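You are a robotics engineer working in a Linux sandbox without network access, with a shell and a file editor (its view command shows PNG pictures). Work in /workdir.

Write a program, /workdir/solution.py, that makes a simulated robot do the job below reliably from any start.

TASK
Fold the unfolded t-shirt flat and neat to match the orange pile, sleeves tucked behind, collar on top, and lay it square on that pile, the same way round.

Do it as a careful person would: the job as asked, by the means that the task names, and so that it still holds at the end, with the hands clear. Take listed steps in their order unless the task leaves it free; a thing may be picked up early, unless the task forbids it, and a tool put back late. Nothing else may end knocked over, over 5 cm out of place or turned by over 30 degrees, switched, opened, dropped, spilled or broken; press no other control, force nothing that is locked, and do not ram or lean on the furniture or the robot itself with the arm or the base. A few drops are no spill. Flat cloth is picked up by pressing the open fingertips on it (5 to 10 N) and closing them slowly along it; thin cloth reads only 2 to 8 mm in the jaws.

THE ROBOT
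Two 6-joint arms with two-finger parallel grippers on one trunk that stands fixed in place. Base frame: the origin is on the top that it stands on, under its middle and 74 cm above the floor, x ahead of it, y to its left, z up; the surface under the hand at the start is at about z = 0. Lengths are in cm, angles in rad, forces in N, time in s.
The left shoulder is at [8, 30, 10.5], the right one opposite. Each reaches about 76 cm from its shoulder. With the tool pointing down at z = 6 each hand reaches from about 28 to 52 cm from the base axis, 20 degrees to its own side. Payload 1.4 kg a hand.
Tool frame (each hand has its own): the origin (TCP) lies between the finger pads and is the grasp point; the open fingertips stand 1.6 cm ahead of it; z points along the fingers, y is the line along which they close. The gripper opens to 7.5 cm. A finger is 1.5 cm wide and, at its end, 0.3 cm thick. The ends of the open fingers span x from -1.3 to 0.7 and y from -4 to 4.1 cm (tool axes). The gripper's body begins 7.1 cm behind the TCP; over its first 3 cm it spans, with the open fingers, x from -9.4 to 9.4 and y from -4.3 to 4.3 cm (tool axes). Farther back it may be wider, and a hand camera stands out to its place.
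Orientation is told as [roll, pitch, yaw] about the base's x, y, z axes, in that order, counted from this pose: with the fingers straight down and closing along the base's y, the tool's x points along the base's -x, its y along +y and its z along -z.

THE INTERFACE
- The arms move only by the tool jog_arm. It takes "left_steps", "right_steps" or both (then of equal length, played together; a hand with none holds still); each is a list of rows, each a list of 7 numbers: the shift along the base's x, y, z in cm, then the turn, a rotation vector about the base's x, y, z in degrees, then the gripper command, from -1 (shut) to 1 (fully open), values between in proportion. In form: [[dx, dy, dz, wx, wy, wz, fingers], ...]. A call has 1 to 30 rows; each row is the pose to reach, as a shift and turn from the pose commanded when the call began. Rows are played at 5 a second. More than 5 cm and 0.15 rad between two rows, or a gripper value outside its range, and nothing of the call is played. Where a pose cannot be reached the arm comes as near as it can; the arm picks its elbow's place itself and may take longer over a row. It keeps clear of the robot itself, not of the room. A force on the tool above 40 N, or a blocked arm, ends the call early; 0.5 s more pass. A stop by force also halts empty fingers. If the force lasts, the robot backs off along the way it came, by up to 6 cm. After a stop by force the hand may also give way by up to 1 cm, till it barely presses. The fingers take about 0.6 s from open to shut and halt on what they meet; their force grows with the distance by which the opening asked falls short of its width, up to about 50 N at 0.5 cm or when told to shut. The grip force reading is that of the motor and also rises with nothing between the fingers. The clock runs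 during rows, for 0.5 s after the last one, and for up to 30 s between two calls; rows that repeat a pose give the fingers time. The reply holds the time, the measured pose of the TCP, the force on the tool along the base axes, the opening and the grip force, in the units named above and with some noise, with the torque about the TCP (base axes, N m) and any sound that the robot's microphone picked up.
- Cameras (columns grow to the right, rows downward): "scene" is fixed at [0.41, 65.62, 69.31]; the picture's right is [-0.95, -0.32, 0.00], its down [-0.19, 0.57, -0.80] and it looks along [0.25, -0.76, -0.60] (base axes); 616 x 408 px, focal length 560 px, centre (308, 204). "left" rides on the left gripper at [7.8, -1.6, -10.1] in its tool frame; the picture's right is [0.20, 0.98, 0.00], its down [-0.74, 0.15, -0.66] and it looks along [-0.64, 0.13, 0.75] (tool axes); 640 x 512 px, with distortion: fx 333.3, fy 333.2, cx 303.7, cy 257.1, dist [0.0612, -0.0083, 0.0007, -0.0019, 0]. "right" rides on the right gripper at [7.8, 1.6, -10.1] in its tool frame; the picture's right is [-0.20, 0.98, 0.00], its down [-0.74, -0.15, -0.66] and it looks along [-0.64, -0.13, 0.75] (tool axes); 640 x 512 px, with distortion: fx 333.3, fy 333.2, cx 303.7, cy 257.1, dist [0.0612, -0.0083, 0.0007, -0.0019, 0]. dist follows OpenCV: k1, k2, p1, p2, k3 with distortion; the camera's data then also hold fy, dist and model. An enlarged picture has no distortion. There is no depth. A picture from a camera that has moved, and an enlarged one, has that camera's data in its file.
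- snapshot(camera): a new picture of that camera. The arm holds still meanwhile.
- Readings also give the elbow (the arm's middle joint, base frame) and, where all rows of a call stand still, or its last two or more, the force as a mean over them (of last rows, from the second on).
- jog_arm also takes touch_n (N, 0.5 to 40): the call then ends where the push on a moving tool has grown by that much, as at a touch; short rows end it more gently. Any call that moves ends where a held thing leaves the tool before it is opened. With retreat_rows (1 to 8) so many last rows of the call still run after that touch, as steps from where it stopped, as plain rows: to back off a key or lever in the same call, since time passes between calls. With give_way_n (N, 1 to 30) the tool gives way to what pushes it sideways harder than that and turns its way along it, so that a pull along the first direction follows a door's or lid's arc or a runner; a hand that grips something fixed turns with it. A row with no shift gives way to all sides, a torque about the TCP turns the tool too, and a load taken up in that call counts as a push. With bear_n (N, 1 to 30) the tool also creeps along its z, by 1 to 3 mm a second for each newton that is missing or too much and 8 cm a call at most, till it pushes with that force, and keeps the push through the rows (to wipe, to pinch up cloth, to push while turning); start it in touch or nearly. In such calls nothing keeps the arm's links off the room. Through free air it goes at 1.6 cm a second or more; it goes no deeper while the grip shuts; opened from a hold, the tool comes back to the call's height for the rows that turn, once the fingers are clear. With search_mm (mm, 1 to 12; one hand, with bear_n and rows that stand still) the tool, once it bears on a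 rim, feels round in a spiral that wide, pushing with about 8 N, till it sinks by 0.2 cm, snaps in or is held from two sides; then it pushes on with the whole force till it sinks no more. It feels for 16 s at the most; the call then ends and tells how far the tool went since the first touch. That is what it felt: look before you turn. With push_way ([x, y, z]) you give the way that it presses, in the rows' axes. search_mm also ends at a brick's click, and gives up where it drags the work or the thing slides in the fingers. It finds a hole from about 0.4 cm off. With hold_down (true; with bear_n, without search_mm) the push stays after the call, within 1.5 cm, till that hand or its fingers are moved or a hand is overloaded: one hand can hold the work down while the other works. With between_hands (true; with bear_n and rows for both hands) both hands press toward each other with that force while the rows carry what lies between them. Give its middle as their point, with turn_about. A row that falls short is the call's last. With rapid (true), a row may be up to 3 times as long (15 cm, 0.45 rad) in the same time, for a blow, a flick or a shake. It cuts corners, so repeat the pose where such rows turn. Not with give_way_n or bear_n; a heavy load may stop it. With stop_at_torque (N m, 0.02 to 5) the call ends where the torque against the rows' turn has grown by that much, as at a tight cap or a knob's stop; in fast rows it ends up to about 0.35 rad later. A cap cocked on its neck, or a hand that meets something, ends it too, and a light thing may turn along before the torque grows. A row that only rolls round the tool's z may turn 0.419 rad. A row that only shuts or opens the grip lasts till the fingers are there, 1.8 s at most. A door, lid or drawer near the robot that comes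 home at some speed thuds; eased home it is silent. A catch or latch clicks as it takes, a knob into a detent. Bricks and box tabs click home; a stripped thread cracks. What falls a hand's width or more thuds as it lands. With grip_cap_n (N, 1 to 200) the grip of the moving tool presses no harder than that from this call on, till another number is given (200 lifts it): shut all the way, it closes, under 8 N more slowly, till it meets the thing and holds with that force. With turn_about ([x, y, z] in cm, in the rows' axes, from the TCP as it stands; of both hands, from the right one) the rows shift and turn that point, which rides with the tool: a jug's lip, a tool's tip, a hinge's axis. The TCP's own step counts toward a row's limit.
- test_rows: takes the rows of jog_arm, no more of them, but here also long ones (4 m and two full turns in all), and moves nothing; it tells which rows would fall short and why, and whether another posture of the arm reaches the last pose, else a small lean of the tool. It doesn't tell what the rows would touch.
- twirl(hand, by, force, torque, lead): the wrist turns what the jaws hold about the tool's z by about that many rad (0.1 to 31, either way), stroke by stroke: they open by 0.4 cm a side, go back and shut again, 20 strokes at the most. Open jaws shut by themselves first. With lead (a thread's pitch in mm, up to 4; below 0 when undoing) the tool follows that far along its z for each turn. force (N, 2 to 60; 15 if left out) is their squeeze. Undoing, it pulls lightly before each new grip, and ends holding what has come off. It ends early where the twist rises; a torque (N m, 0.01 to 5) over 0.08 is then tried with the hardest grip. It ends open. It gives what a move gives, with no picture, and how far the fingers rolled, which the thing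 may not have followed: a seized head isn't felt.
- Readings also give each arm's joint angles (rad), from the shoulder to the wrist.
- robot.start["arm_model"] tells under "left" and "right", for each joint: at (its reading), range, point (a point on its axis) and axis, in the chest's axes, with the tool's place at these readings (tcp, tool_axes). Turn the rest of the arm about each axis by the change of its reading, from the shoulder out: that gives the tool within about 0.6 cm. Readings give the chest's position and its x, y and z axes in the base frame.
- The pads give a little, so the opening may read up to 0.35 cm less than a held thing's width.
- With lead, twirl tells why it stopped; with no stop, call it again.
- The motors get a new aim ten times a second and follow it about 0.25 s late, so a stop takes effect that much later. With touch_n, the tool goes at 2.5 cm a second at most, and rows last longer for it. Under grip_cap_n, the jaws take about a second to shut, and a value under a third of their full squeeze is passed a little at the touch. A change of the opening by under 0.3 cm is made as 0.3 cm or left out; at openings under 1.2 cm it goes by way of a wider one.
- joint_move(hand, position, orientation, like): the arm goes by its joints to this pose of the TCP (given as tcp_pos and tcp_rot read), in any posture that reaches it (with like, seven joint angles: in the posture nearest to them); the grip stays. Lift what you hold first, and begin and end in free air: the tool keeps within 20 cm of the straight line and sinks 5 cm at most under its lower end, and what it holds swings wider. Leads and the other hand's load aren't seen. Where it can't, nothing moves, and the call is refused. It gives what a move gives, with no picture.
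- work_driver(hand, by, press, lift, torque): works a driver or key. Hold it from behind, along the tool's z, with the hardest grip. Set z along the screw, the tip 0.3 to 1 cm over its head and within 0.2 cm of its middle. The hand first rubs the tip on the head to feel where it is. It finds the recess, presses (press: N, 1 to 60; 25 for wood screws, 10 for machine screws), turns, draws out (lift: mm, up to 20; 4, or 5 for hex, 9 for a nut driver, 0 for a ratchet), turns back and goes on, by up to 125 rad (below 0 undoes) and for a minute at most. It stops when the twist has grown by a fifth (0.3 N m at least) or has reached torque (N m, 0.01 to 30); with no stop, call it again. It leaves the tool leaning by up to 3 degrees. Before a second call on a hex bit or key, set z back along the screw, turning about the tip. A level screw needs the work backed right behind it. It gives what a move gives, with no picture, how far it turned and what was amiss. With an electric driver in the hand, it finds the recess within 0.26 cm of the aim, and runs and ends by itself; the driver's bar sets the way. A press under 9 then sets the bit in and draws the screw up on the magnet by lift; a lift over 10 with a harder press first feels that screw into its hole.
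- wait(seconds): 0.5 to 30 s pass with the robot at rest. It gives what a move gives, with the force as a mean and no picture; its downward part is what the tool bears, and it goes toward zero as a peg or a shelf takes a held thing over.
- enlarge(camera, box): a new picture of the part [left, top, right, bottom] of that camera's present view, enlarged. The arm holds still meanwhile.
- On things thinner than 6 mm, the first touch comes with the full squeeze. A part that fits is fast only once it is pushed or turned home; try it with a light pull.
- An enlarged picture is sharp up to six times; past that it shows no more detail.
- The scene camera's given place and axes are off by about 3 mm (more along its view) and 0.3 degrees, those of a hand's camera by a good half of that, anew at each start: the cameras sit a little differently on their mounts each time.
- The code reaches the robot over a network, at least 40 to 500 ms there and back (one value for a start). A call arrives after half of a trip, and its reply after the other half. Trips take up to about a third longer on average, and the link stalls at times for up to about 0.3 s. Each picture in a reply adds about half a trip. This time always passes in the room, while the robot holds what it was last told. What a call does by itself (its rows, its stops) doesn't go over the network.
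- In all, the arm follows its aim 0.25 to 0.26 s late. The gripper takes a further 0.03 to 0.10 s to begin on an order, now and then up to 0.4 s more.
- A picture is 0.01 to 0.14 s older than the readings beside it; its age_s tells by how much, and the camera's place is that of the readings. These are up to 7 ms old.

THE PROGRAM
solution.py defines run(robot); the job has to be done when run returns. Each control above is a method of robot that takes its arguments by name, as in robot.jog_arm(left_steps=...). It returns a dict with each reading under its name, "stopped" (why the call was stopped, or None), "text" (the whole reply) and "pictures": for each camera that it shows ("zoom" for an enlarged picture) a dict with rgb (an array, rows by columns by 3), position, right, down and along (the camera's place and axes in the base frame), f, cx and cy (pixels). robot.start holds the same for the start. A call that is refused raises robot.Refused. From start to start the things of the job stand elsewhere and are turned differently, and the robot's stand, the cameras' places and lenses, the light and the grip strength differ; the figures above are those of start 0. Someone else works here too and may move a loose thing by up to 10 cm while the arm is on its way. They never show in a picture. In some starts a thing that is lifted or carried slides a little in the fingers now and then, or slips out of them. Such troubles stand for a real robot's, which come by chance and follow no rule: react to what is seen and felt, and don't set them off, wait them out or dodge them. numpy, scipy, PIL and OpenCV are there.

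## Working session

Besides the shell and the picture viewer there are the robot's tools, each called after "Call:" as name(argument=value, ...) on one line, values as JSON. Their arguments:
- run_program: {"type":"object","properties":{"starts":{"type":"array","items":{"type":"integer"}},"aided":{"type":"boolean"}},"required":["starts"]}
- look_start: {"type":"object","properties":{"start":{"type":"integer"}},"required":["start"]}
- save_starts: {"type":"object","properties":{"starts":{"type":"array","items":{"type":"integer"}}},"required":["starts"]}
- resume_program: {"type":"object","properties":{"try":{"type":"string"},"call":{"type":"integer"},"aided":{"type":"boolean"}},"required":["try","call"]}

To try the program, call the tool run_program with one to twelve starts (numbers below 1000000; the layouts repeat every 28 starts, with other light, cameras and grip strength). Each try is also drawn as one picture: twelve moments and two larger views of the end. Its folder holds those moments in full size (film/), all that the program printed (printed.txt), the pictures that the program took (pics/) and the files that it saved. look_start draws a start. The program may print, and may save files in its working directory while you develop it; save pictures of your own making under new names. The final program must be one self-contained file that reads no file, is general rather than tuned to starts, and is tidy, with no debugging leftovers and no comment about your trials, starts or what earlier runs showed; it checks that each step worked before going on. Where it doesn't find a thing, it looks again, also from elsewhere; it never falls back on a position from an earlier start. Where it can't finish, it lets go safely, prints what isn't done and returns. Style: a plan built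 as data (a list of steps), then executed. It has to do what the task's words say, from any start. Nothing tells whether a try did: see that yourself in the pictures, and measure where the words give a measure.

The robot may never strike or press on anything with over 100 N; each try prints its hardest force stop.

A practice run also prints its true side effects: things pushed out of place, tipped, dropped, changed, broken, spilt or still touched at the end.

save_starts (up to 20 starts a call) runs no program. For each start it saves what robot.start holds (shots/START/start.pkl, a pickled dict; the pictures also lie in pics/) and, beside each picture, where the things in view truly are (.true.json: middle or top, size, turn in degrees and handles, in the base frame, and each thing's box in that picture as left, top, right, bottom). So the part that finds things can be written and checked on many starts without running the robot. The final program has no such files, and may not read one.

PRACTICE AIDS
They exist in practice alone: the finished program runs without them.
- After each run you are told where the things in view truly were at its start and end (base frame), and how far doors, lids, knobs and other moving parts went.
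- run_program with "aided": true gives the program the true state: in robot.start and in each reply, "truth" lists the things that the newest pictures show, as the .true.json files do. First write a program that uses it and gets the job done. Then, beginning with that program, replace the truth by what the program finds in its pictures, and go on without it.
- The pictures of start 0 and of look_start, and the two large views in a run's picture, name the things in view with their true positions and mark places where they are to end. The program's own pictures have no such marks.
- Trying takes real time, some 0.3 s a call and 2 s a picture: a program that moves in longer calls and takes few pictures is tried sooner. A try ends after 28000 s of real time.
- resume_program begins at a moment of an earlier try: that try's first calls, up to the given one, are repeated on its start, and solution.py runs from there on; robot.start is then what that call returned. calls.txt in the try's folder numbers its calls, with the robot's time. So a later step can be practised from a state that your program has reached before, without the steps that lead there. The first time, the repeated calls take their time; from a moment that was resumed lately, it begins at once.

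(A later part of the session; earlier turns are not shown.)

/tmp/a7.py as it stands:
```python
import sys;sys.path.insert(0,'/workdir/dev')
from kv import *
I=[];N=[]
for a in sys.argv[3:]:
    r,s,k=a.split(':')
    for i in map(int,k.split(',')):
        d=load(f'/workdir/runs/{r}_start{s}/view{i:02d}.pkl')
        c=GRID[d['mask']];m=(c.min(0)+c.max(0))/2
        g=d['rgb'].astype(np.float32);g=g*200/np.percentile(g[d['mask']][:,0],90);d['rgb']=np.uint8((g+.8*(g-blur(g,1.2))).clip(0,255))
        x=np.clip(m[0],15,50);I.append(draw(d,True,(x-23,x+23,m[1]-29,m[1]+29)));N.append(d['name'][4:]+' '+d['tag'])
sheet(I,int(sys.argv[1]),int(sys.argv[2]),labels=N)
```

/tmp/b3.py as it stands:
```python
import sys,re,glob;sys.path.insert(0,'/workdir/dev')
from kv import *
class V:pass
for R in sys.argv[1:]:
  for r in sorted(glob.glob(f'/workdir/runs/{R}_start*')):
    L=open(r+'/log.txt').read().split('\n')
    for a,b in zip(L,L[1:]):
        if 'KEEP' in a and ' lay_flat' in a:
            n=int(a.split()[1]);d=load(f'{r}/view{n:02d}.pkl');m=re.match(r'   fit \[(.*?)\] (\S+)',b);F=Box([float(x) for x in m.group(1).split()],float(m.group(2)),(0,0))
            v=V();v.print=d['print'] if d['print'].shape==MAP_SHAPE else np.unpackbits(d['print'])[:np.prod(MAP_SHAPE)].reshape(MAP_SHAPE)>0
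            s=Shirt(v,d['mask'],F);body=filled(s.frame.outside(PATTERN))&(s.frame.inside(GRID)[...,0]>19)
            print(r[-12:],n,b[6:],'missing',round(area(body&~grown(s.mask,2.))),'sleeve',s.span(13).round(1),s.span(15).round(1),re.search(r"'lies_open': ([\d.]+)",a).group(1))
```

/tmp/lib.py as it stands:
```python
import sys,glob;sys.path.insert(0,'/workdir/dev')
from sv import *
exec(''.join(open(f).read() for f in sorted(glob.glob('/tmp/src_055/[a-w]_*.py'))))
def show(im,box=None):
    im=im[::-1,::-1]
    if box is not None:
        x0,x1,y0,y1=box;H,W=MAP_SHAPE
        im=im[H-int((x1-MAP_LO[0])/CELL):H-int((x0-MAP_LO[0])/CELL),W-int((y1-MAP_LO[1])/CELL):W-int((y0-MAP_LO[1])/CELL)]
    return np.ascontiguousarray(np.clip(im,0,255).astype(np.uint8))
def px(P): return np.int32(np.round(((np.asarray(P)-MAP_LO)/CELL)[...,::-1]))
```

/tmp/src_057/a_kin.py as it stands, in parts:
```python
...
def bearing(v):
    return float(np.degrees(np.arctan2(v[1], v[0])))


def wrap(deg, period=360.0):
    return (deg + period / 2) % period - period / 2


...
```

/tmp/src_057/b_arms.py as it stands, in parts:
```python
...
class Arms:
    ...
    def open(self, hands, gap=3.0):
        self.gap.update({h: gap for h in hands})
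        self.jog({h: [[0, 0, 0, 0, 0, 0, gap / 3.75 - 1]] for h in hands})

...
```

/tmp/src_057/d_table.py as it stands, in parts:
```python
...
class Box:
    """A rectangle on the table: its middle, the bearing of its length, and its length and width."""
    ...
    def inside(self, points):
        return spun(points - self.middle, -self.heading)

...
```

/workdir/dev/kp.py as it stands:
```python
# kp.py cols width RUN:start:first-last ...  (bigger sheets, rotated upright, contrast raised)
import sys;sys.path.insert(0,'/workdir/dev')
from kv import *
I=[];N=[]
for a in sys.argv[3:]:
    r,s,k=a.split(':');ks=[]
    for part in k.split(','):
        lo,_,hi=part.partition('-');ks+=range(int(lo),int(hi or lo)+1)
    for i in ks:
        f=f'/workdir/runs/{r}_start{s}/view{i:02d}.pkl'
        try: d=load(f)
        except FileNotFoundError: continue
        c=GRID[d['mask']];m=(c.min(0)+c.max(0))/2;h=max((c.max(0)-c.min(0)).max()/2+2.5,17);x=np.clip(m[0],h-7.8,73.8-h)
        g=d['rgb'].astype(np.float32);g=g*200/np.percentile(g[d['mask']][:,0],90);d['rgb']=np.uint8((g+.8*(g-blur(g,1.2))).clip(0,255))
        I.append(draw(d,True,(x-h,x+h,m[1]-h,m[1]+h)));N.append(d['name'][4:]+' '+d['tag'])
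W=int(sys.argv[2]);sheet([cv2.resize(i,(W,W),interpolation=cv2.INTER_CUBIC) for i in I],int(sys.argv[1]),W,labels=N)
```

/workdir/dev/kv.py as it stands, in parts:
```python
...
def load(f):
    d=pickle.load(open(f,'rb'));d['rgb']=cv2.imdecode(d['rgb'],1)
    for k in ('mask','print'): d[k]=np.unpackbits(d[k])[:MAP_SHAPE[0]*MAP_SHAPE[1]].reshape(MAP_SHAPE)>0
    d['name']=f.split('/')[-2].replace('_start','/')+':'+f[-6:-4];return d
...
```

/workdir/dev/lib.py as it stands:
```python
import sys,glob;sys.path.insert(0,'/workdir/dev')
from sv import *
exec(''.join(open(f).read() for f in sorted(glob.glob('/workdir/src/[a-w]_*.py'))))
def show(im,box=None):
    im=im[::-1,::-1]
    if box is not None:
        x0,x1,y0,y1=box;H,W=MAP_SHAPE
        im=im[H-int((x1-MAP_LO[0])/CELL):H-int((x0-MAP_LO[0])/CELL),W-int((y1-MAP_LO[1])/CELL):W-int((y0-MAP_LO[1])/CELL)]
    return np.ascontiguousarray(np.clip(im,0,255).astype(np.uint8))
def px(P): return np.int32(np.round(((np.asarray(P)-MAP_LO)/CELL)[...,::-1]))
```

View /tmp/m.png

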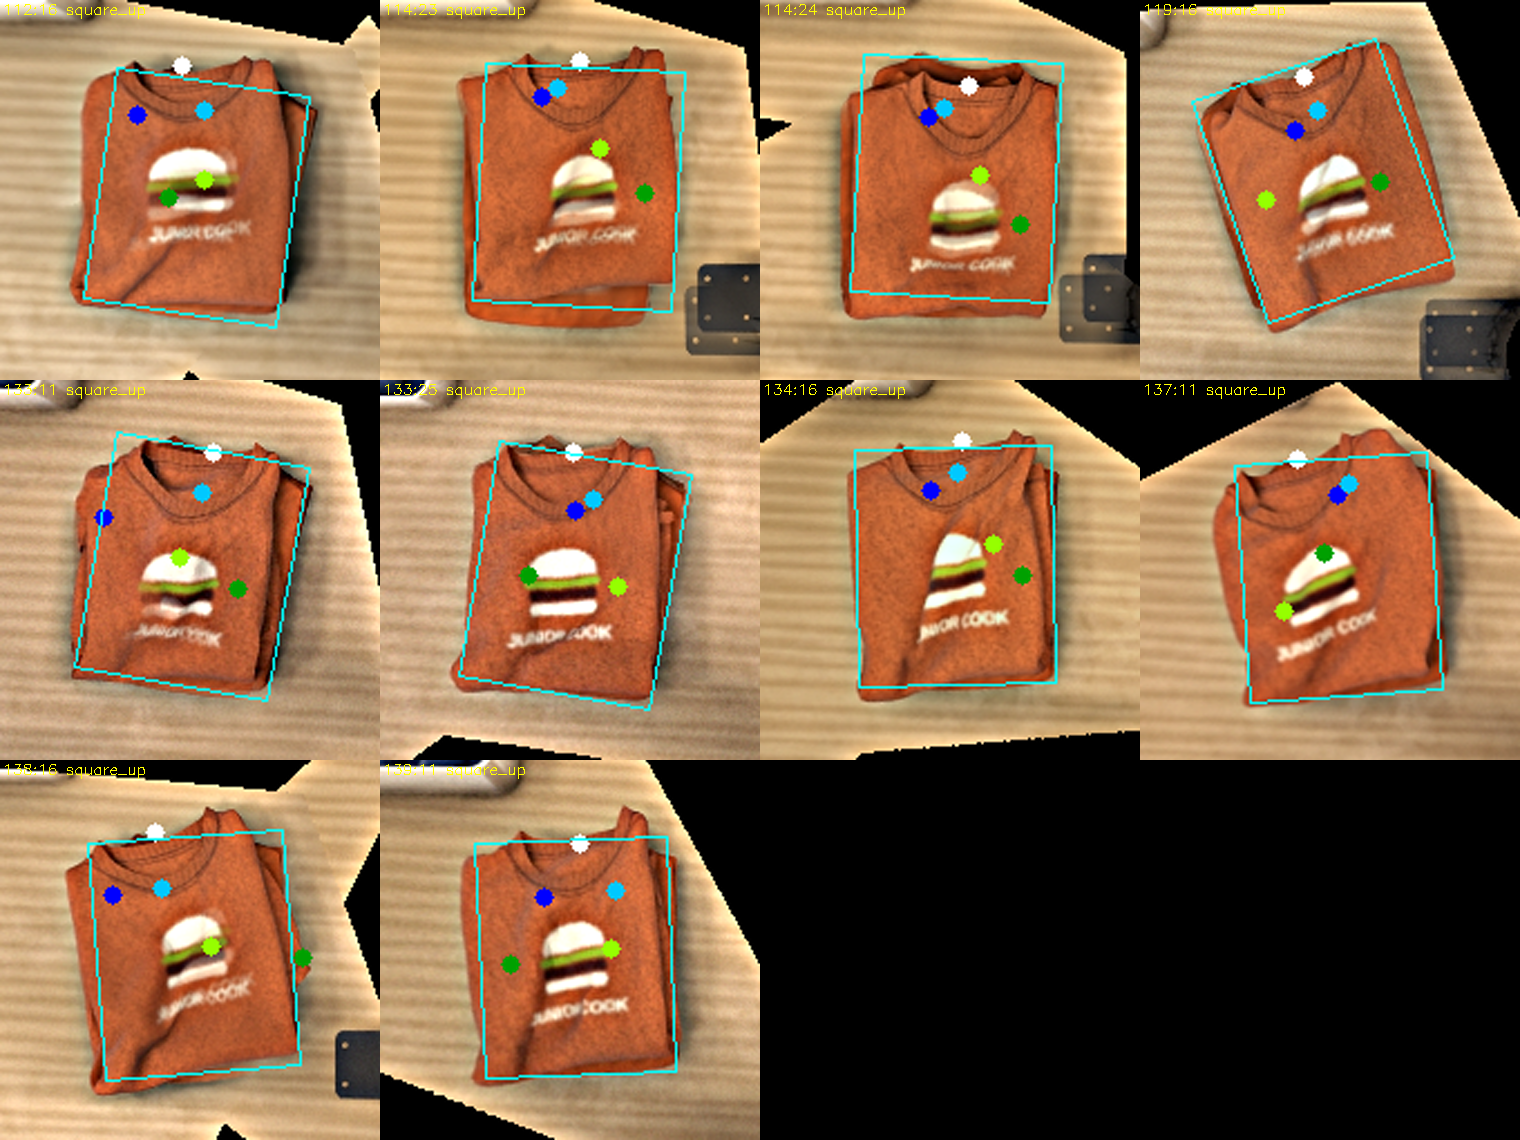

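```bash
cd /workdir; python /tmp/b3.py 057 | cut -c10-200; grep -n "bend" /tmp/src_055/f_job.py | head; python /tmp/a7.py 6 265 057:114:9,10 057:117:17,18 057:122:5,6 057:122:9,10 057:129:5,6 057:129:9,10 057:137:15,16 057:119:8,9 057:112:5,6
```

```text
112 6  [23.  30.1] -8 [0.98 0.98] [0.98 0.96] [0.57 0.24] [0.05 0.  ] [0.4  0.01] up False open True 1068 missing 144 sleeve [-11.7  21.8] [-12.   20.7] 0.72
112 10  [23.2 31.3] -10 [0.99 1.  ] [0.93 0.99] [0.59 0.78] [0.74 0.78] [0.83 0.86] up False open True 1365 missing 0 sleeve [-23.   19.9] [-21.7  19.1] 0.92
114 10  [21.9 28.6] -27 [0.99 1.  ] [0.88 0.91] [0.55 0.04] [0.79 0.18] [0.41 0.  ] up True open True 1195 missing 64 sleeve [-12.4  21.9] [-12.1  20.9] 0.79
114 17  [21.7 30.2] -32 [1. 1.] [0.99 0.89] [0.63 0.6 ] [0.96 0.98] [0.61 0.76] up False open True 1413 missing 0 sleeve [-21.4  21.3] [-19.7  21. ] 0.95
117 18  [21.8 18.9] -35 [0.78 0.98] [0.71 0.26] [0.2  0.42] [0.59 0.6 ] [0.   0.12] up False open False 1233 missing 60 sleeve [-22.4  13.8] [-21.   13.8] 0.83
119 9  [27.4 35.7] -43 [0.94 0.91] [0.96 0.68] [0.23 0.7 ] [0.24 0.93] [0.33 0.75] up False open True 1309 missing 12 sleeve [-23.7  18. ] [-22.4  17.6] 0.87
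119 10  [20.7 28.9] -30 [0.96 0.98] [0.85 0.86] [0.48 0.64] [0.92 0.9 ] [0.88 0.86] up False open True 1386 missing 0 sleeve [-22.5  21.1] [-21.3  20.3] 0.94
122 6  [30.  33.5] -4 [0.96 0.97] [0.5  0.72] [0.22 0.  ] [0.42 0.  ] [0. 0.] up False open False 638 missing 575 sleeve [-8.5 14.2] [-6.7 14.3] 0.44
122 10  [23.3 31. ] -15 [0.99 0.62] [0.99 0.54] [0.72 0.08] [0.94 0.  ] [0.55 0.  ] up False open False 943 missing 244 sleeve [-7.3 22.1] [-6.  21.2] 0.64
122 20  [22.5 29.7] -8 [0.99 0.99] [0.95 0.97] [0.34 0.47] [0.75 0.93] [0.69 0.7 ] up False open True 1370 missing 1 sleeve [-20.8  21.3] [-20.1  20.2] 0.9
125 12  [21.5 29.2] -27 [0.98 0.98] [0.98 0.93] [0.38 0.25] [0.91 0.78] [0.85 0.41] up False open True 1303 missing 4 sleeve [-18.6  20.3] [-18.9  20.4] 0.86
129 6  [22.5 29.8] -31 [0.98 0.94] [0.24 0.84] [0.38 0.  ] [0.66 0.  ] [0. 0.] up False open False 693 missing 541 sleeve [-7.  23.2] [-5.4 19.3] 0.47
129 10  [25.4 26.8] -31 [0.93 0.98] [0.36 0.18] [0.3  0.13] [0.03 0.3 ] [0. 0.] up True open False 1206 missing 255 sleeve [-17.1  22.7] [-15.9  22.6] 0.8
133 5  [21.5 34.2] -18 [0.99 0.99] [0.82 0.92] [0.26 0.7 ] [0.83 0.9 ] [0.46 0.82] up False open True 1353 missing 1 sleeve [-23.2  17.8] [-21.7  17.3] 0.89
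133 19  [19.8 33.6] -15 [0.99 0.98] [0.8  0.87] [0.63 0.73] [0.63 0.91] [0.72 0.83] up False open True 1396 missing 3 sleeve [-23.4  22.4] [-21.4  20.3] 0.92
134 10  [19.4 34.1] -16 [1. 1.] [0.84 0.98] [0.6  0.25] [0.78 0.82] [0.78 0.85] up False open True 1360 missing 0 sleeve [-19.   22.1] [-19.9  21.4] 0.9
137 5  [23.7 28.9] -12 [0.98 0.99] [0.96 0.93] [0.34 0.46] [0.68 0.75] [0.72 0.84] up False open True 1344 missing 0 sleeve [-21.9  19.2] [-19.3  19.4] 0.89
137 16  [31.5 21.8] -5 [1.   0.92] [0.93 0.12] [0.09 0.01] [0.24 0.  ] [0. 0.] up False open False 775 missing 449 sleeve [-6.9 18.2] [-7.1 18. ] 0.52
138 9  [21.6 30.8] -30 [1.   0.95] [0.94 0.94] [0.38 0.44] [0.95 0.02] [0.85 0.16] up False open True 1255 missing 35 sleeve [-21.   19.6] [-20.1  18.6] 0.85
138 10  [20.6 30. ] -29 [0.99 1.  ] [0.98 0.94] [0.42 0.47] [0.95 0.72] [0.83 0.88] up False open True 1336 missing 0 sleeve [-21.6  20. ] [-18.5  19.8] 0.9
139 5  [23.2 29.5] -12 [0.99 0.97] [0.87 0.93] [0.48 0.64] [0.63 0.95] [0.86 0.74] up False open True 1381 missing 0 sleeve [-21.5  21.4] [-20.7  19.2] 0.92
211:        widths, bend = spans[:, 1] - spans[:, 0], np.abs(spans.mean(1) - spans.mean()).max()
212:        self.require(widths.max() < WIDTH + 3 and widths[:6].mean() > WIDTH - 1.7 and bend < 2.0,
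262:        R, bend, keys = arms.pose(LEFT)[1], pile.outside(-1.6 * corner), []
264:            point = (1 - t) ** 3 * start + 3 * t * (1 - t) * bend + t ** 3 * goal
```

View /tmp/m.png

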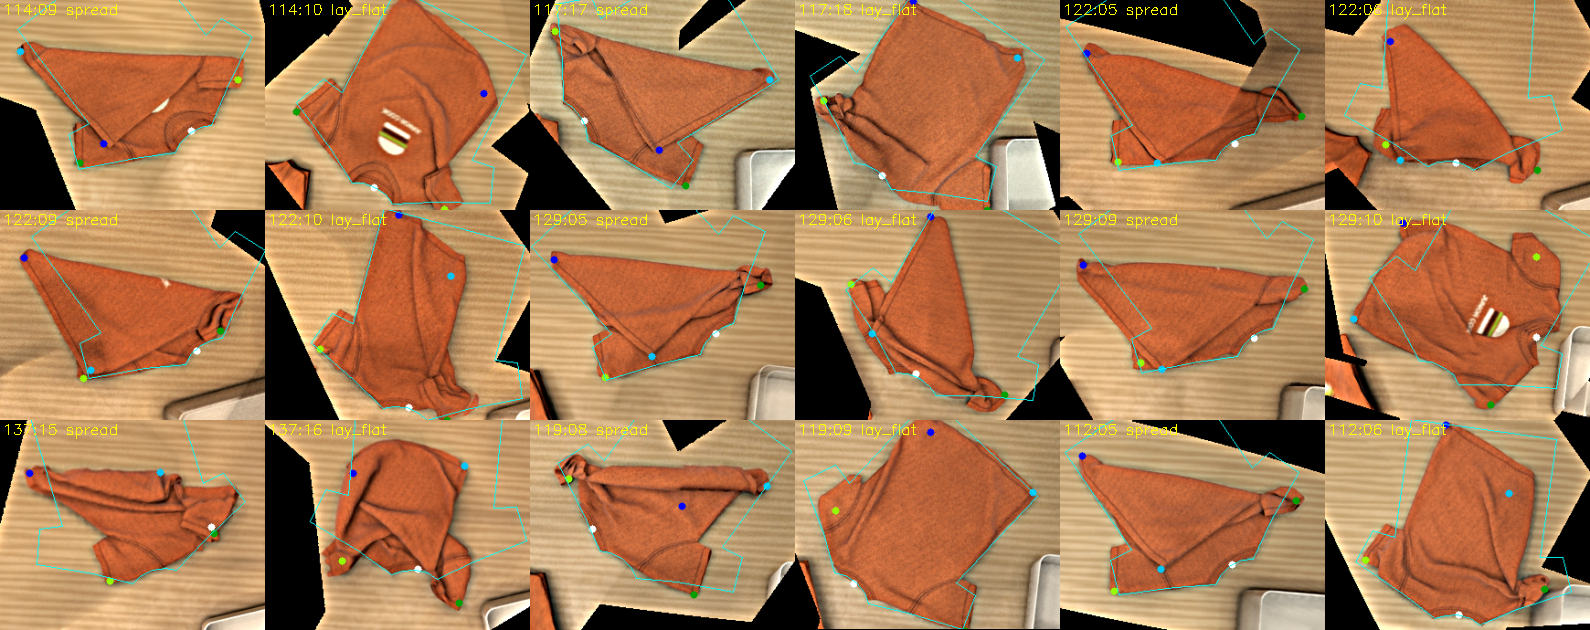

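```bash
cd /workdir; ls runs/057_start119 runs/057_start119/film; python -c "
from PIL import Image
I=[Image.open(f'runs/057_start{s}/film.png') for s in (119,133,134,139)]
print(I[0].size)
W,H=I[0].size
o=Image.new('RGB',(W,H))
I[0].save('/tmp/m.png')"
```

```text
runs/057_start119:
calls.txt
film
film.png
log.txt
pics
printed.txt
solution.py
state.pkl
survey.pkl
view01.pkl
view02.pkl
view03.pkl
view04.pkl
view05.pkl
view06.pkl
view07.pkl
view08.pkl
view09.pkl
view10.pkl
view11.pkl
view12.pkl
view13.pkl
view14.pkl
view15.pkl
view16.pkl

runs/057_start119/film:
00_0s.png
01_26s.png
02_48s.png
03_73s.png
04_119s.png
05_165s.png
06_203s.png
07_255s.png
08_318s.png
09_402s.png
10_503s.png
11_620s.png
(1280, 1000)
```

View /tmp/m.png

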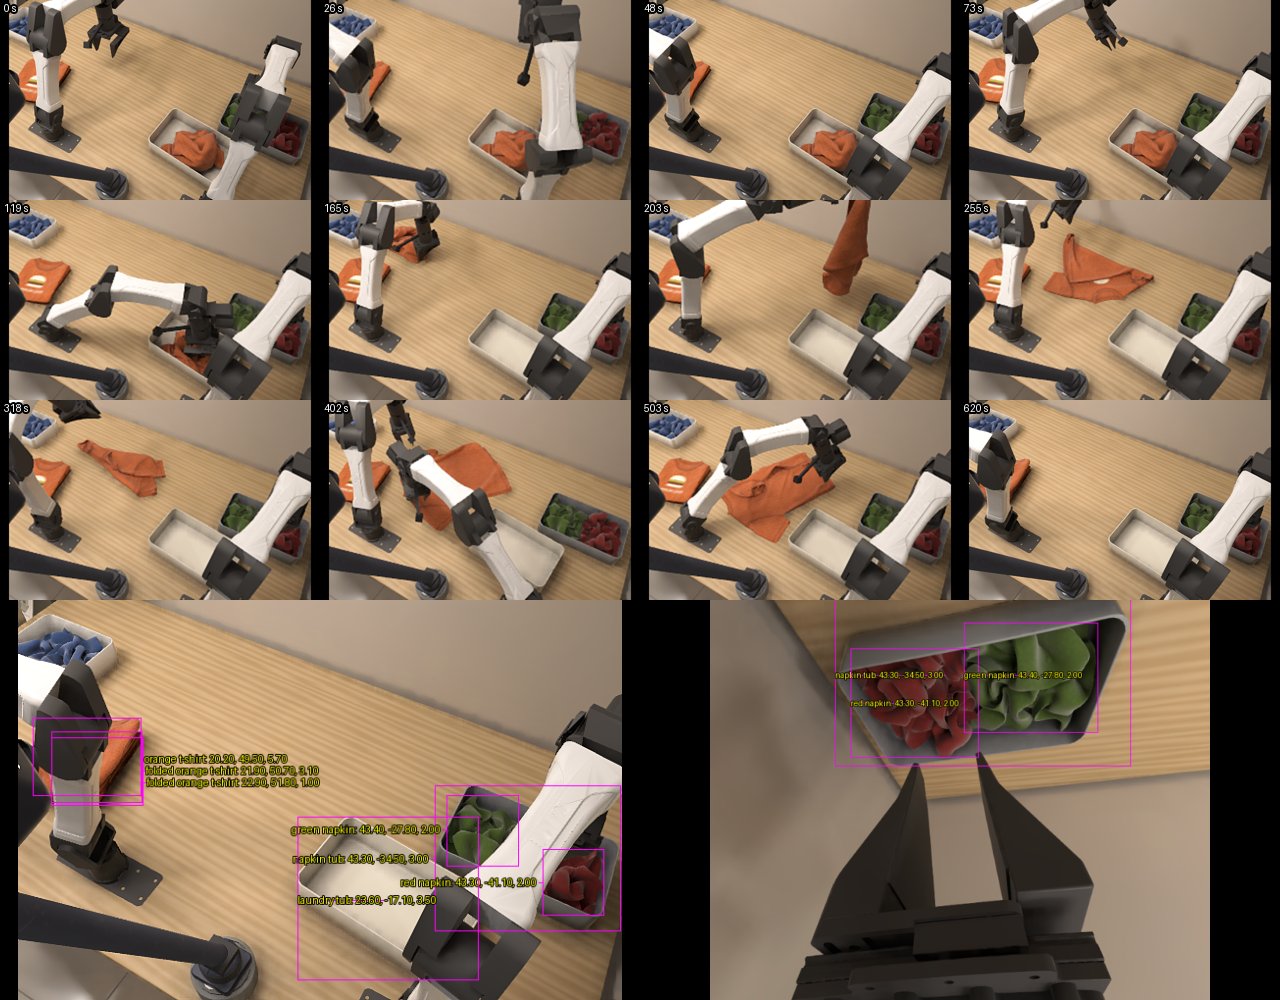

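```bash
cd /workdir; cat > /tmp/c3.py <<'E'
import sys,glob;sys.path.insert(0,'/workdir/dev')
from kv import *
for R in sys.argv[1:]:
  for f in sorted(glob.glob(f'/workdir/runs/{R}*/view*.pkl')):
    d=load(f)
    if d['tag'] in('square_up','check_stack'):
        t=d['truth']['orange t-shirt'];P=d['lines'][0][0];b=Box(P[:4].mean(0),bearing(P[0]-P[3]),(0,0));p=d['truth'].get('folded orange t-shirt')
        C=b.inside(np.array(t['corners'])[:,:2]);C=C[np.argsort([wrap(bearing(c)-0) for c in C])]
        side=lambda a,c:bearing(C[c]-C[a])
        rot=[wrap(side(0,1)),wrap(side(3,2)),wrap(side(0,3)-90),wrap(side(1,2)-90)]
        print(d['name'],'corners',C.round(1).tolist(),'rot',np.round(rot).astype(int),'ctr',b.inside(np.array(t['centre'][:2])).round(1),t['centre'][2],t['top_z'],'neck',b.inside(np.array(t['neck'][:2])).round(1),t['neck'][2],'pile',b.inside(np.array(p['centre'][:2])).round(1),p['centre'][2],round(wrap(p['yaw']+90-b.heading)))
E
python /tmp/c3.py 055 056 057 | sed 's/, /,/g'
```

```text
055/57:13 corners [[-9.3,-9.4],[11.8,-7.9],[10.8,8.0],[-8.0,9.1]] rot [ 4 -3 -4  3] ctr [ 0.3 -1. ] 5.5 8.3 neck [11.3  0.6] 4.3 pile [1.7 0.2] 1.0 -3
055/57:14 corners [[-9.0,-9.1],[8.1,-11.3],[8.2,10.9],[-10.1,8.1]] rot [-7  8  4  0] ctr [-0.3 -0. ] 5.4 8.0 neck [10.1  3.5] 4.8 pile [1.7 0.2] 1.0 -3
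055/58:11 corners [[-10.7,-7.6],[10.4,-9.5],[10.4,7.8],[-9.7,10.0]] rot [-5 -6 -3  0] ctr [-1.  -0.4] 5.4 7.9 neck [10.9 -1. ] 4.4 pile [1.5 0.1] 1.0 -3
055/60:33 corners [[-9.5,-8.7],[11.6,-9.3],[11.4,7.9],[-8.9,8.8]] rot [-2 -2 -2  0] ctr [ 0.1 -1.4] 5.6 8.6 neck [12.2  0.2] 4.1 pile [ 0.5 -0.2] 3.1 1
055/60:34 corners [[-9.9,-9.0],[10.7,-8.2],[10.8,7.9],[-9.4,8.4]] rot [ 2 -1 -2  0] ctr [-0.5 -1.5] 5.5 8.0 neck [11.6  0.1] 4.3 pile [ 0.5 -0.2] 3.1 1
055/61:22 corners [[-12.0,-8.4],[8.6,-11.0],[9.3,7.8],[-9.7,9.2]] rot [-7 -4 -7 -2] ctr [-1.4 -1.6] 5.6 8.4 neck [ 9.8 -1.4] 4.3 pile [1.2 0.7] 1.0 -3
055/63:21 corners [[-11.4,-9.5],[10.0,-8.5],[9.5,7.2],[-9.8,8.9]] rot [ 3 -5 -5  2] ctr [-1.5 -1.6] 5.4 7.6 neck [10.4 -0.5] 4.4 pile [1.5 0.6] 1.0 -4
055/63:22 corners [[-11.2,-9.2],[5.1,-11.7],[9.8,8.1],[-9.0,9.2]] rot [ -9  -3  -7 -13] ctr [-1.3 -1. ] 5.4 8.3 neck [10.3  0.9] 5.1 pile [1.5 0.6] 1.0 -4
055/63:23 corners [[-9.2,-9.7],[5.4,-11.3],[10.3,9.3],[-8.8,9.4]] rot [ -6   0  -1 -13] ctr [-1.  -0.2] 5.4 8.9 neck [10.   2.4] 5.2 pile [1.5 0.6] 1.0 -4
055/76:30 corners [[-9.1,-8.4],[12.4,-9.2],[10.6,7.5],[-8.4,8.6]] rot [-2 -3 -2  6] ctr [ 0.9 -1.7] 5.6 8.9 neck [12.2 -0.8] 4.3 pile [ 2.2 -0.1] 1.0 -2
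055/76:31 corners [[-9.6,-7.8],[11.5,-8.1],[9.0,9.0],[-8.8,9.6]] rot [-1 -2 -3  8] ctr [ 0.1 -0.7] 5.5 8.6 neck [11.   0.8] 4.3 pile [ 1.1 -0.1] 3.1 0
055/77:17 corners [[-10.3,-9.0],[10.7,-10.0],[9.2,5.7],[-8.9,8.8]] rot [ -3 -10  -4   5] ctr [-0.6 -1.5] 5.7 8.5 neck [10.8 -1.6] 4.2 pile [ 1.5 -0.1] 1.0 -3
055/79:24 corners [[-12.6,-9.7],[9.7,-7.9],[10.0,5.3],[-11.4,7.7]] rot [ 5 -6 -4 -2] ctr [-2.4 -1.7] 5.6 8.9 neck [9.1 0.2] 4.3 pile [ 0.4 -0.2] 1.0 -2
055/79:25 corners [[-12.6,-9.6],[9.7,-7.4],[8.3,8.0],[-9.9,9.1]] rot [ 6 -3 -8  5] ctr [-2.3 -1.1] 5.4 8.3 neck [8.2 2.3] 4.3 pile [ 0.4 -0.2] 1.0 -2
055/79:26 corners [[-12.0,-9.3],[2.7,-12.7],[8.2,9.1],[-9.8,9.2]] rot [-13   0  -7 -14] ctr [-2.1 -0.5] 5.5 8.8 neck [7.7 4.1] 4.6 pile [ 0.4 -0.2] 1.0 -2
055/82:13 corners [[-9.5,-7.9],[9.8,-10.5],[9.1,6.2],[-8.5,8.5]] rot [-8 -7 -4  2] ctr [-0.2 -1.5] 5.6 8.5 neck [10.7 -1. ] 5.8 pile [1.7 0.3] 1.0 -2
056/102:18 corners [[-7.3,-9.2],[12.6,-8.0],[11.1,8.8],[-8.7,9.6]] rot [ 3 -2  4  5] ctr [0.8 0.3] 5.5 8.3 neck [12.   1.3] 3.1 pile [1.5 0.6] 1.0 -4
056/102:38 corners [[-8.0,-8.4],[12.6,-10.6],[12.0,6.0],[-9.4,9.0]] rot [-6 -8  5  2] ctr [ 1.4 -0.9] 5.4 8.2 neck [12.6 -0.5] 2.6 pile [1.9 0.6] 1.0 -4
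056/103:21 corners [[-8.8,-8.0],[12.1,-7.2],[10.9,8.6],[-8.7,8.5]] rot [2 0 0 4] ctr [0.8 0.1] 5.7 8.4 neck [11.4  0.9] 4.4 pile [2.  0.6] 1.0 -1
056/87:12 corners [[-10.7,-7.8],[10.3,-8.9],[11.1,8.1],[-10.5,8.8]] rot [-3 -2 -1 -3] ctr [-0.8  0.1] 5.6 8.1 neck [11.1  1.6] 4.1 pile [1.2 0.2] 1.0 -2
056/90:30 corners [[-5.9,-9.0],[13.3,-9.0],[12.3,8.6],[-7.9,8.7]] rot [0 0 6 4] ctr [2.5 0. ] 5.6 8.4 neck [12.6  1.2] 3.9 pile [-0.6  1.9] 3.1 3
056/93:22 corners [[-6.6,-9.3],[13.5,-7.4],[8.9,10.9],[-9.5,8.8]] rot [ 5  6  9 14] ctr [1.4 0. ] 5.4 8.0 neck [12.8  1.1] 3.6 pile [1.8 0. ] 1.0 -5
056/96:15 corners [[-7.7,-7.1],[13.0,-8.3],[11.9,8.0],[-8.7,8.8]] rot [-3 -2  3  4] ctr [1.6 0.1] 5.6 8.5 neck [12.6  0.9] 4.2 pile [2.4 0.6] 1.0 -2
056/98:11 corners [[-7.0,-8.8],[14.0,-7.5],[11.3,8.0],[-9.1,8.3]] rot [ 4 -1  7 10] ctr [1.5 0. ] 5.5 7.8 neck [12.7  0.3] 3.8 pile [0.8 0.1] 3.1 1
056/98:31 corners [[-6.6,-8.0],[14.3,-4.9],[12.4,10.1],[-9.7,9.0]] rot [ 9  3 10  7] ctr [0.8 1.4] 5.5 8.6 neck [12.1  4.9] 3.2 pile [1.6 0.2] 1.0 -2
056/99:11 corners [[-8.2,-6.8],[12.4,-6.2],[12.9,8.2],[-9.2,9.2]] rot [ 2 -3  4 -2] ctr [0.7 0.9] 5.6 8.4 neck [11.9  3.1] 4.1 pile [1.4 0.6] 1.0 -5
057/112:16 corners [[-7.8,-9.3],[13.5,-4.3],[9.7,10.2],[-10.6,9.4]] rot [13  2  9 14] ctr [0.  1.1] 5.5 8.2 neck [11.4  2.9] 4.4 pile [1.9 0.1] 1.0 -3
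057/114:23 corners [[-7.9,-8.5],[12.6,-6.5],[8.7,10.9],[-9.7,9.6]] rot [ 5  4  5 13] ctr [0.6 0.7] 5.5 8.0 neck [11.2  0.6] 4.3 pile [1.  0.9] 1.0 -3
057/114:24 corners [[-11.7,-7.7],[8.7,-7.7],[7.1,9.7],[-12.1,9.6]] rot [0 0 1 5] ctr [-2.3  0.5] 5.5 7.8 neck [ 8.4 -0.8] 4.9 pile [1.  0.9] 1.0 -3
057/119:16 corners [[-12.1,-8.2],[9.0,-9.9],[8.5,6.8],[-11.7,8.6]] rot [-4 -5 -2  2] ctr [-2.1 -0.6] 5.7 8.6 neck [ 9.4 -1.5] 4.3 pile [1.2 0.7] 1.0 -4
057/133:11 corners [[-8.7,-8.2],[11.2,-6.5],[7.0,9.6],[-11.7,7.9]] rot [ 5  5 10 14] ctr [-0.9  0.6] 5.8 8.6 neck [10.4 -0. ] 4.3 pile [ 1.4 -0.5] 1.0 -2
057/133:25 corners [[-8.7,-9.5],[12.5,-5.2],[7.8,10.1],[-11.2,7.7]] rot [11  7  8 17] ctr [-1.2 -0.2] 5.5 8.3 neck [10.8  2.2] 4.3 pile [ 1.5 -0.8] 1.0 -2
057/134:16 corners [[-9.1,-8.1],[11.5,-7.7],[9.0,8.9],[-10.9,7.7]] rot [1 4 6 9] ctr [-0.5 -0.5] 5.6 8.5 neck [11.2 -0.8] 4.3 pile [ 0.6 -0. ] 3.1 1
057/137:11 corners [[-8.0,-8.0],[12.9,-5.6],[8.2,9.9],[-10.2,8.6]] rot [ 7  4  8 17] ctr [-0. -0.] 5.6 8.4 neck [10.8  3. ] 4.3 pile [ 1.  -0.4] 3.1 1
057/138:16 corners [[-8.6,-8.6],[13.2,-4.5],[8.9,11.3],[-11.3,9.9]] rot [11  4  9 15] ctr [-0.5  0.9] 5.4 8.1 neck [11.2  2.8] 4.4 pile [2.2 1. ] 1.0 -2
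057/139:11 corners [[-9.7,-8.6],[11.6,-6.9],[8.4,9.2],[-11.9,8.2]] rot [ 5  3  7 11] ctr [-1.2  0.3] 5.5 8.1 neck [10.3 -0.8] 4.3 pile [0.7 0.2] 1.0 -2
```

```bash
cd /workdir; grep -n "turn = \|turn =\|SHEAR\b.*=" /tmp/src_055/f_job.py; sed -n 255,272p /tmp/src_055/f_job.py; cat > /tmp/c4.py <<'E'
import sys,glob;sys.path.insert(0,'/workdir/dev')
from kv import *
for R in sys.argv[1:]:
  for TAG in (('check_pack',),('square_up','check_stack')):
    A=[];last=None
    for f in sorted(glob.glob(f'/workdir/runs/{R}*/view*.pkl')):
        d=load(f);prev,last=last,d['tag']
        if d['tag'] in TAG and prev!=d['tag']:
            t=d['truth']['orange t-shirt'];P=d['lines'][0][0];b=Box(P[:4].mean(0),bearing(P[0]-P[3]),(0,0))
            C=b.inside(np.array(t['corners'])[:,:2]);C=C[np.argsort([wrap(bearing(c)-0) for c in C])]
            side=lambda a,c:bearing(C[c]-C[a])
            A.append(np.r_[C.ravel(),wrap(side(0,1)),wrap(side(3,2)),wrap(side(0,3)-90),wrap(side(1,2)-90),b.inside(np.array(t['neck'][:2]))])
    A=np.array(A);print(R,TAG[0],len(A),'BR FR FL BL',np.median(A[:,:8],0).round(1).reshape(4,2).tolist(),'rot r,l,back,front',np.median(A[:,8:12],0).round(),'neck',np.median(A[:,12:],0).round(1),'sd',A.std(0).round(1))
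E
python /tmp/c4.py 055 056 057;  A=$(grep -H "KEEP.*check_pack" runs/057*/log.txt | sed -E 's/runs.057_start([0-9]+).log.txt: +KEEP ([0-9]+).*/057:\1:\2/' | tr '\n' ' '); python dev/kp.py 6 265 $A
```

```text
110:        turn = wrap(frame.heading + 90 - was, 180)
259:        start, goal, turn = pack.outside(corner), pile.outside(corner), wrap(pile.heading - pack.heading)
    def stack(self):
        """Draws the folded shirt onto the pile by a corner of its fold, which leads the way."""
        arms, pack, pile = self.arms, self.pack, self.table.pile
        corner = (pack.size / 2 - 2.3) * [-1, 1]
        start, goal, turn = pack.outside(corner), pile.outside(corner), wrap(pile.heading - pack.heading)
        self.held_at = start
        arms.pinch({LEFT: (start, pack.heading + 50, (goal, pile.heading + 50))}, 4.5, 0.5)
        R, bend, keys = arms.pose(LEFT)[1], pile.outside(-1.6 * corner), []
        for t in np.linspace(0, 1, 12)[1:]:
            point = (1 - t) ** 3 * start + 3 * t * (1 - t) * bend + t ** 3 * goal
            off_pile = length(np.maximum(np.abs(pile.inside(point)) - pile.size / 2, 0))
            z = min(np.interp(off_pile, [1, 11], [10, 3]), 6 + 0.45 * length(goal - point))
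            keys.append({LEFT: (at(point, z), turned(R, UP, turn * min(1, 2 * t)))})
        try:
            arms.carry(keys, 9.0, hold=1)
        finally:
            self.held_at = arms.tip(LEFT)[:2]
        arms.spread_out([LEFT], 5.2)
055 check_pack 12 BR FR FL BL [[-9.4, -9.2], [10.6, -7.9], [10.6, 7.2], [-9.3, 9.2]] rot r,l,back,front [ 2. -6. -1. -1.] neck [10.5 -0.2] sd [1.7 0.8 1.3 1.3 1.7 1.4 1.8 1.1 5.2 6.1 3.  5.3 2.1 1.9]
055 square_up 9 BR FR FL BL [[-10.3, -8.7], [10.4, -9.3], [10.0, 7.5], [-8.9, 8.8]] rot r,l,back,front [-2. -5. -4.  2.] neck [10.8 -0.8] sd [1.2 0.7 1.1 1.  0.8 1.  1.  0.6 4.3 2.2 1.6 2.7 0.9 0.7]
056 check_pack 14 BR FR FL BL [[-9.7, -9.1], [10.7, -8.9], [11.0, 5.4], [-9.1, 9.4]] rot r,l,back,front [ -1. -10.  -1.  -2.] neck [10.8 -0.8] sd [0.7 0.6 0.7 1.5 1.  1.4 0.8 0.7 3.7 5.3 2.8 4.  2.2 1.5]
056 square_up 10 BR FR FL BL [[-7.5, -8.2], [12.8, -7.7], [11.6, 8.4], [-9.2, 8.8]] rot r,l,back,front [ 2. -1.  4.  4.] neck [12.3  1.1] sd [1.3 0.8 1.1 1.5 1.1 1.2 0.7 0.4 4.2 3.5 3.4 4.7 0.6 1.4]
057 check_pack 11 BR FR FL BL [[-9.9, -9.2], [10.4, -8.7], [10.8, 6.3], [-9.6, 9.3]] rot r,l,back,front [ 0. -9. -1.  1.] neck [10.  -2.7] sd [0.5 0.7 0.9 1.2 1.  1.1 0.6 0.6 3.9 3.  1.3 3.8 1.7 1.6]
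057 square_up 9 BR FR FL BL [[-8.7, -8.5], [12.5, -6.5], [8.5, 9.9], [-11.2, 8.6]] rot r,l,back,front [ 5.  4.  8. 14.] neck [10.8  0.6] sd [1.3 0.5 1.3 1.6 0.7 1.2 0.7 0.8 5.2 3.1 3.2 4.5 0.6 1.7]
```

View /tmp/m.png

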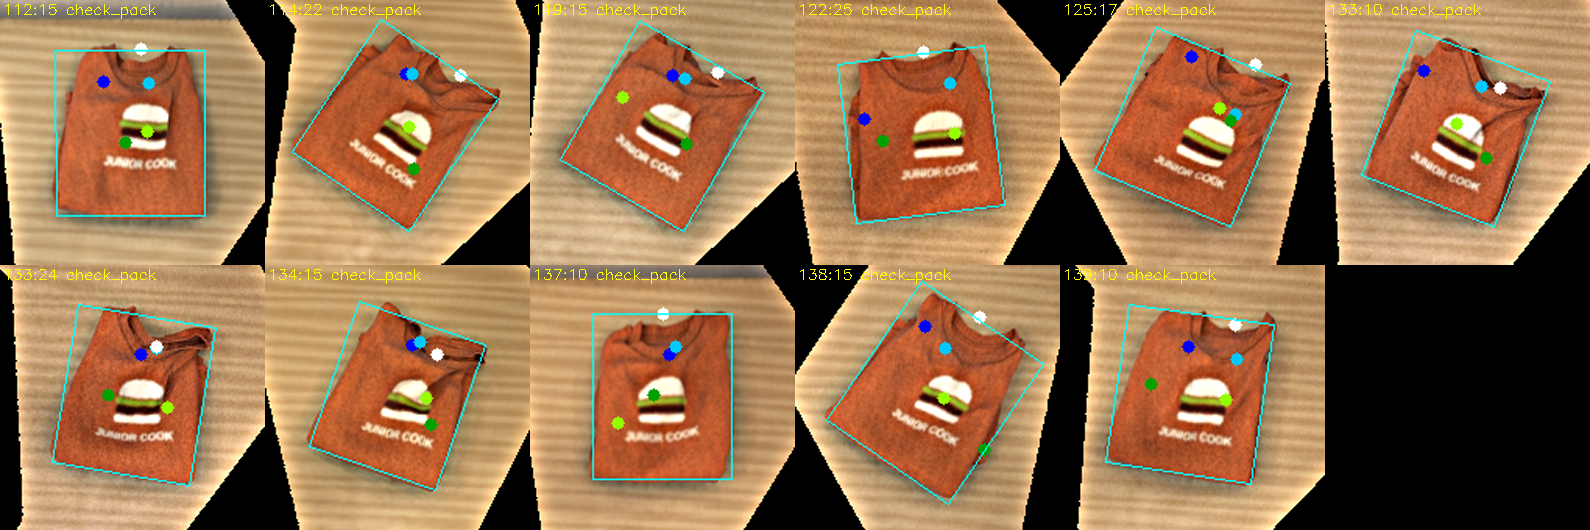

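```bash
cd /workdir; python /tmp/a7.py 6 265 057:138:17,18,19,20,21,22 057:125:2,3,4,5,6,7 057:114:3,4,5,7,8,13 057:117:3,4,6,7,13,14
```

```text
(no output)
```

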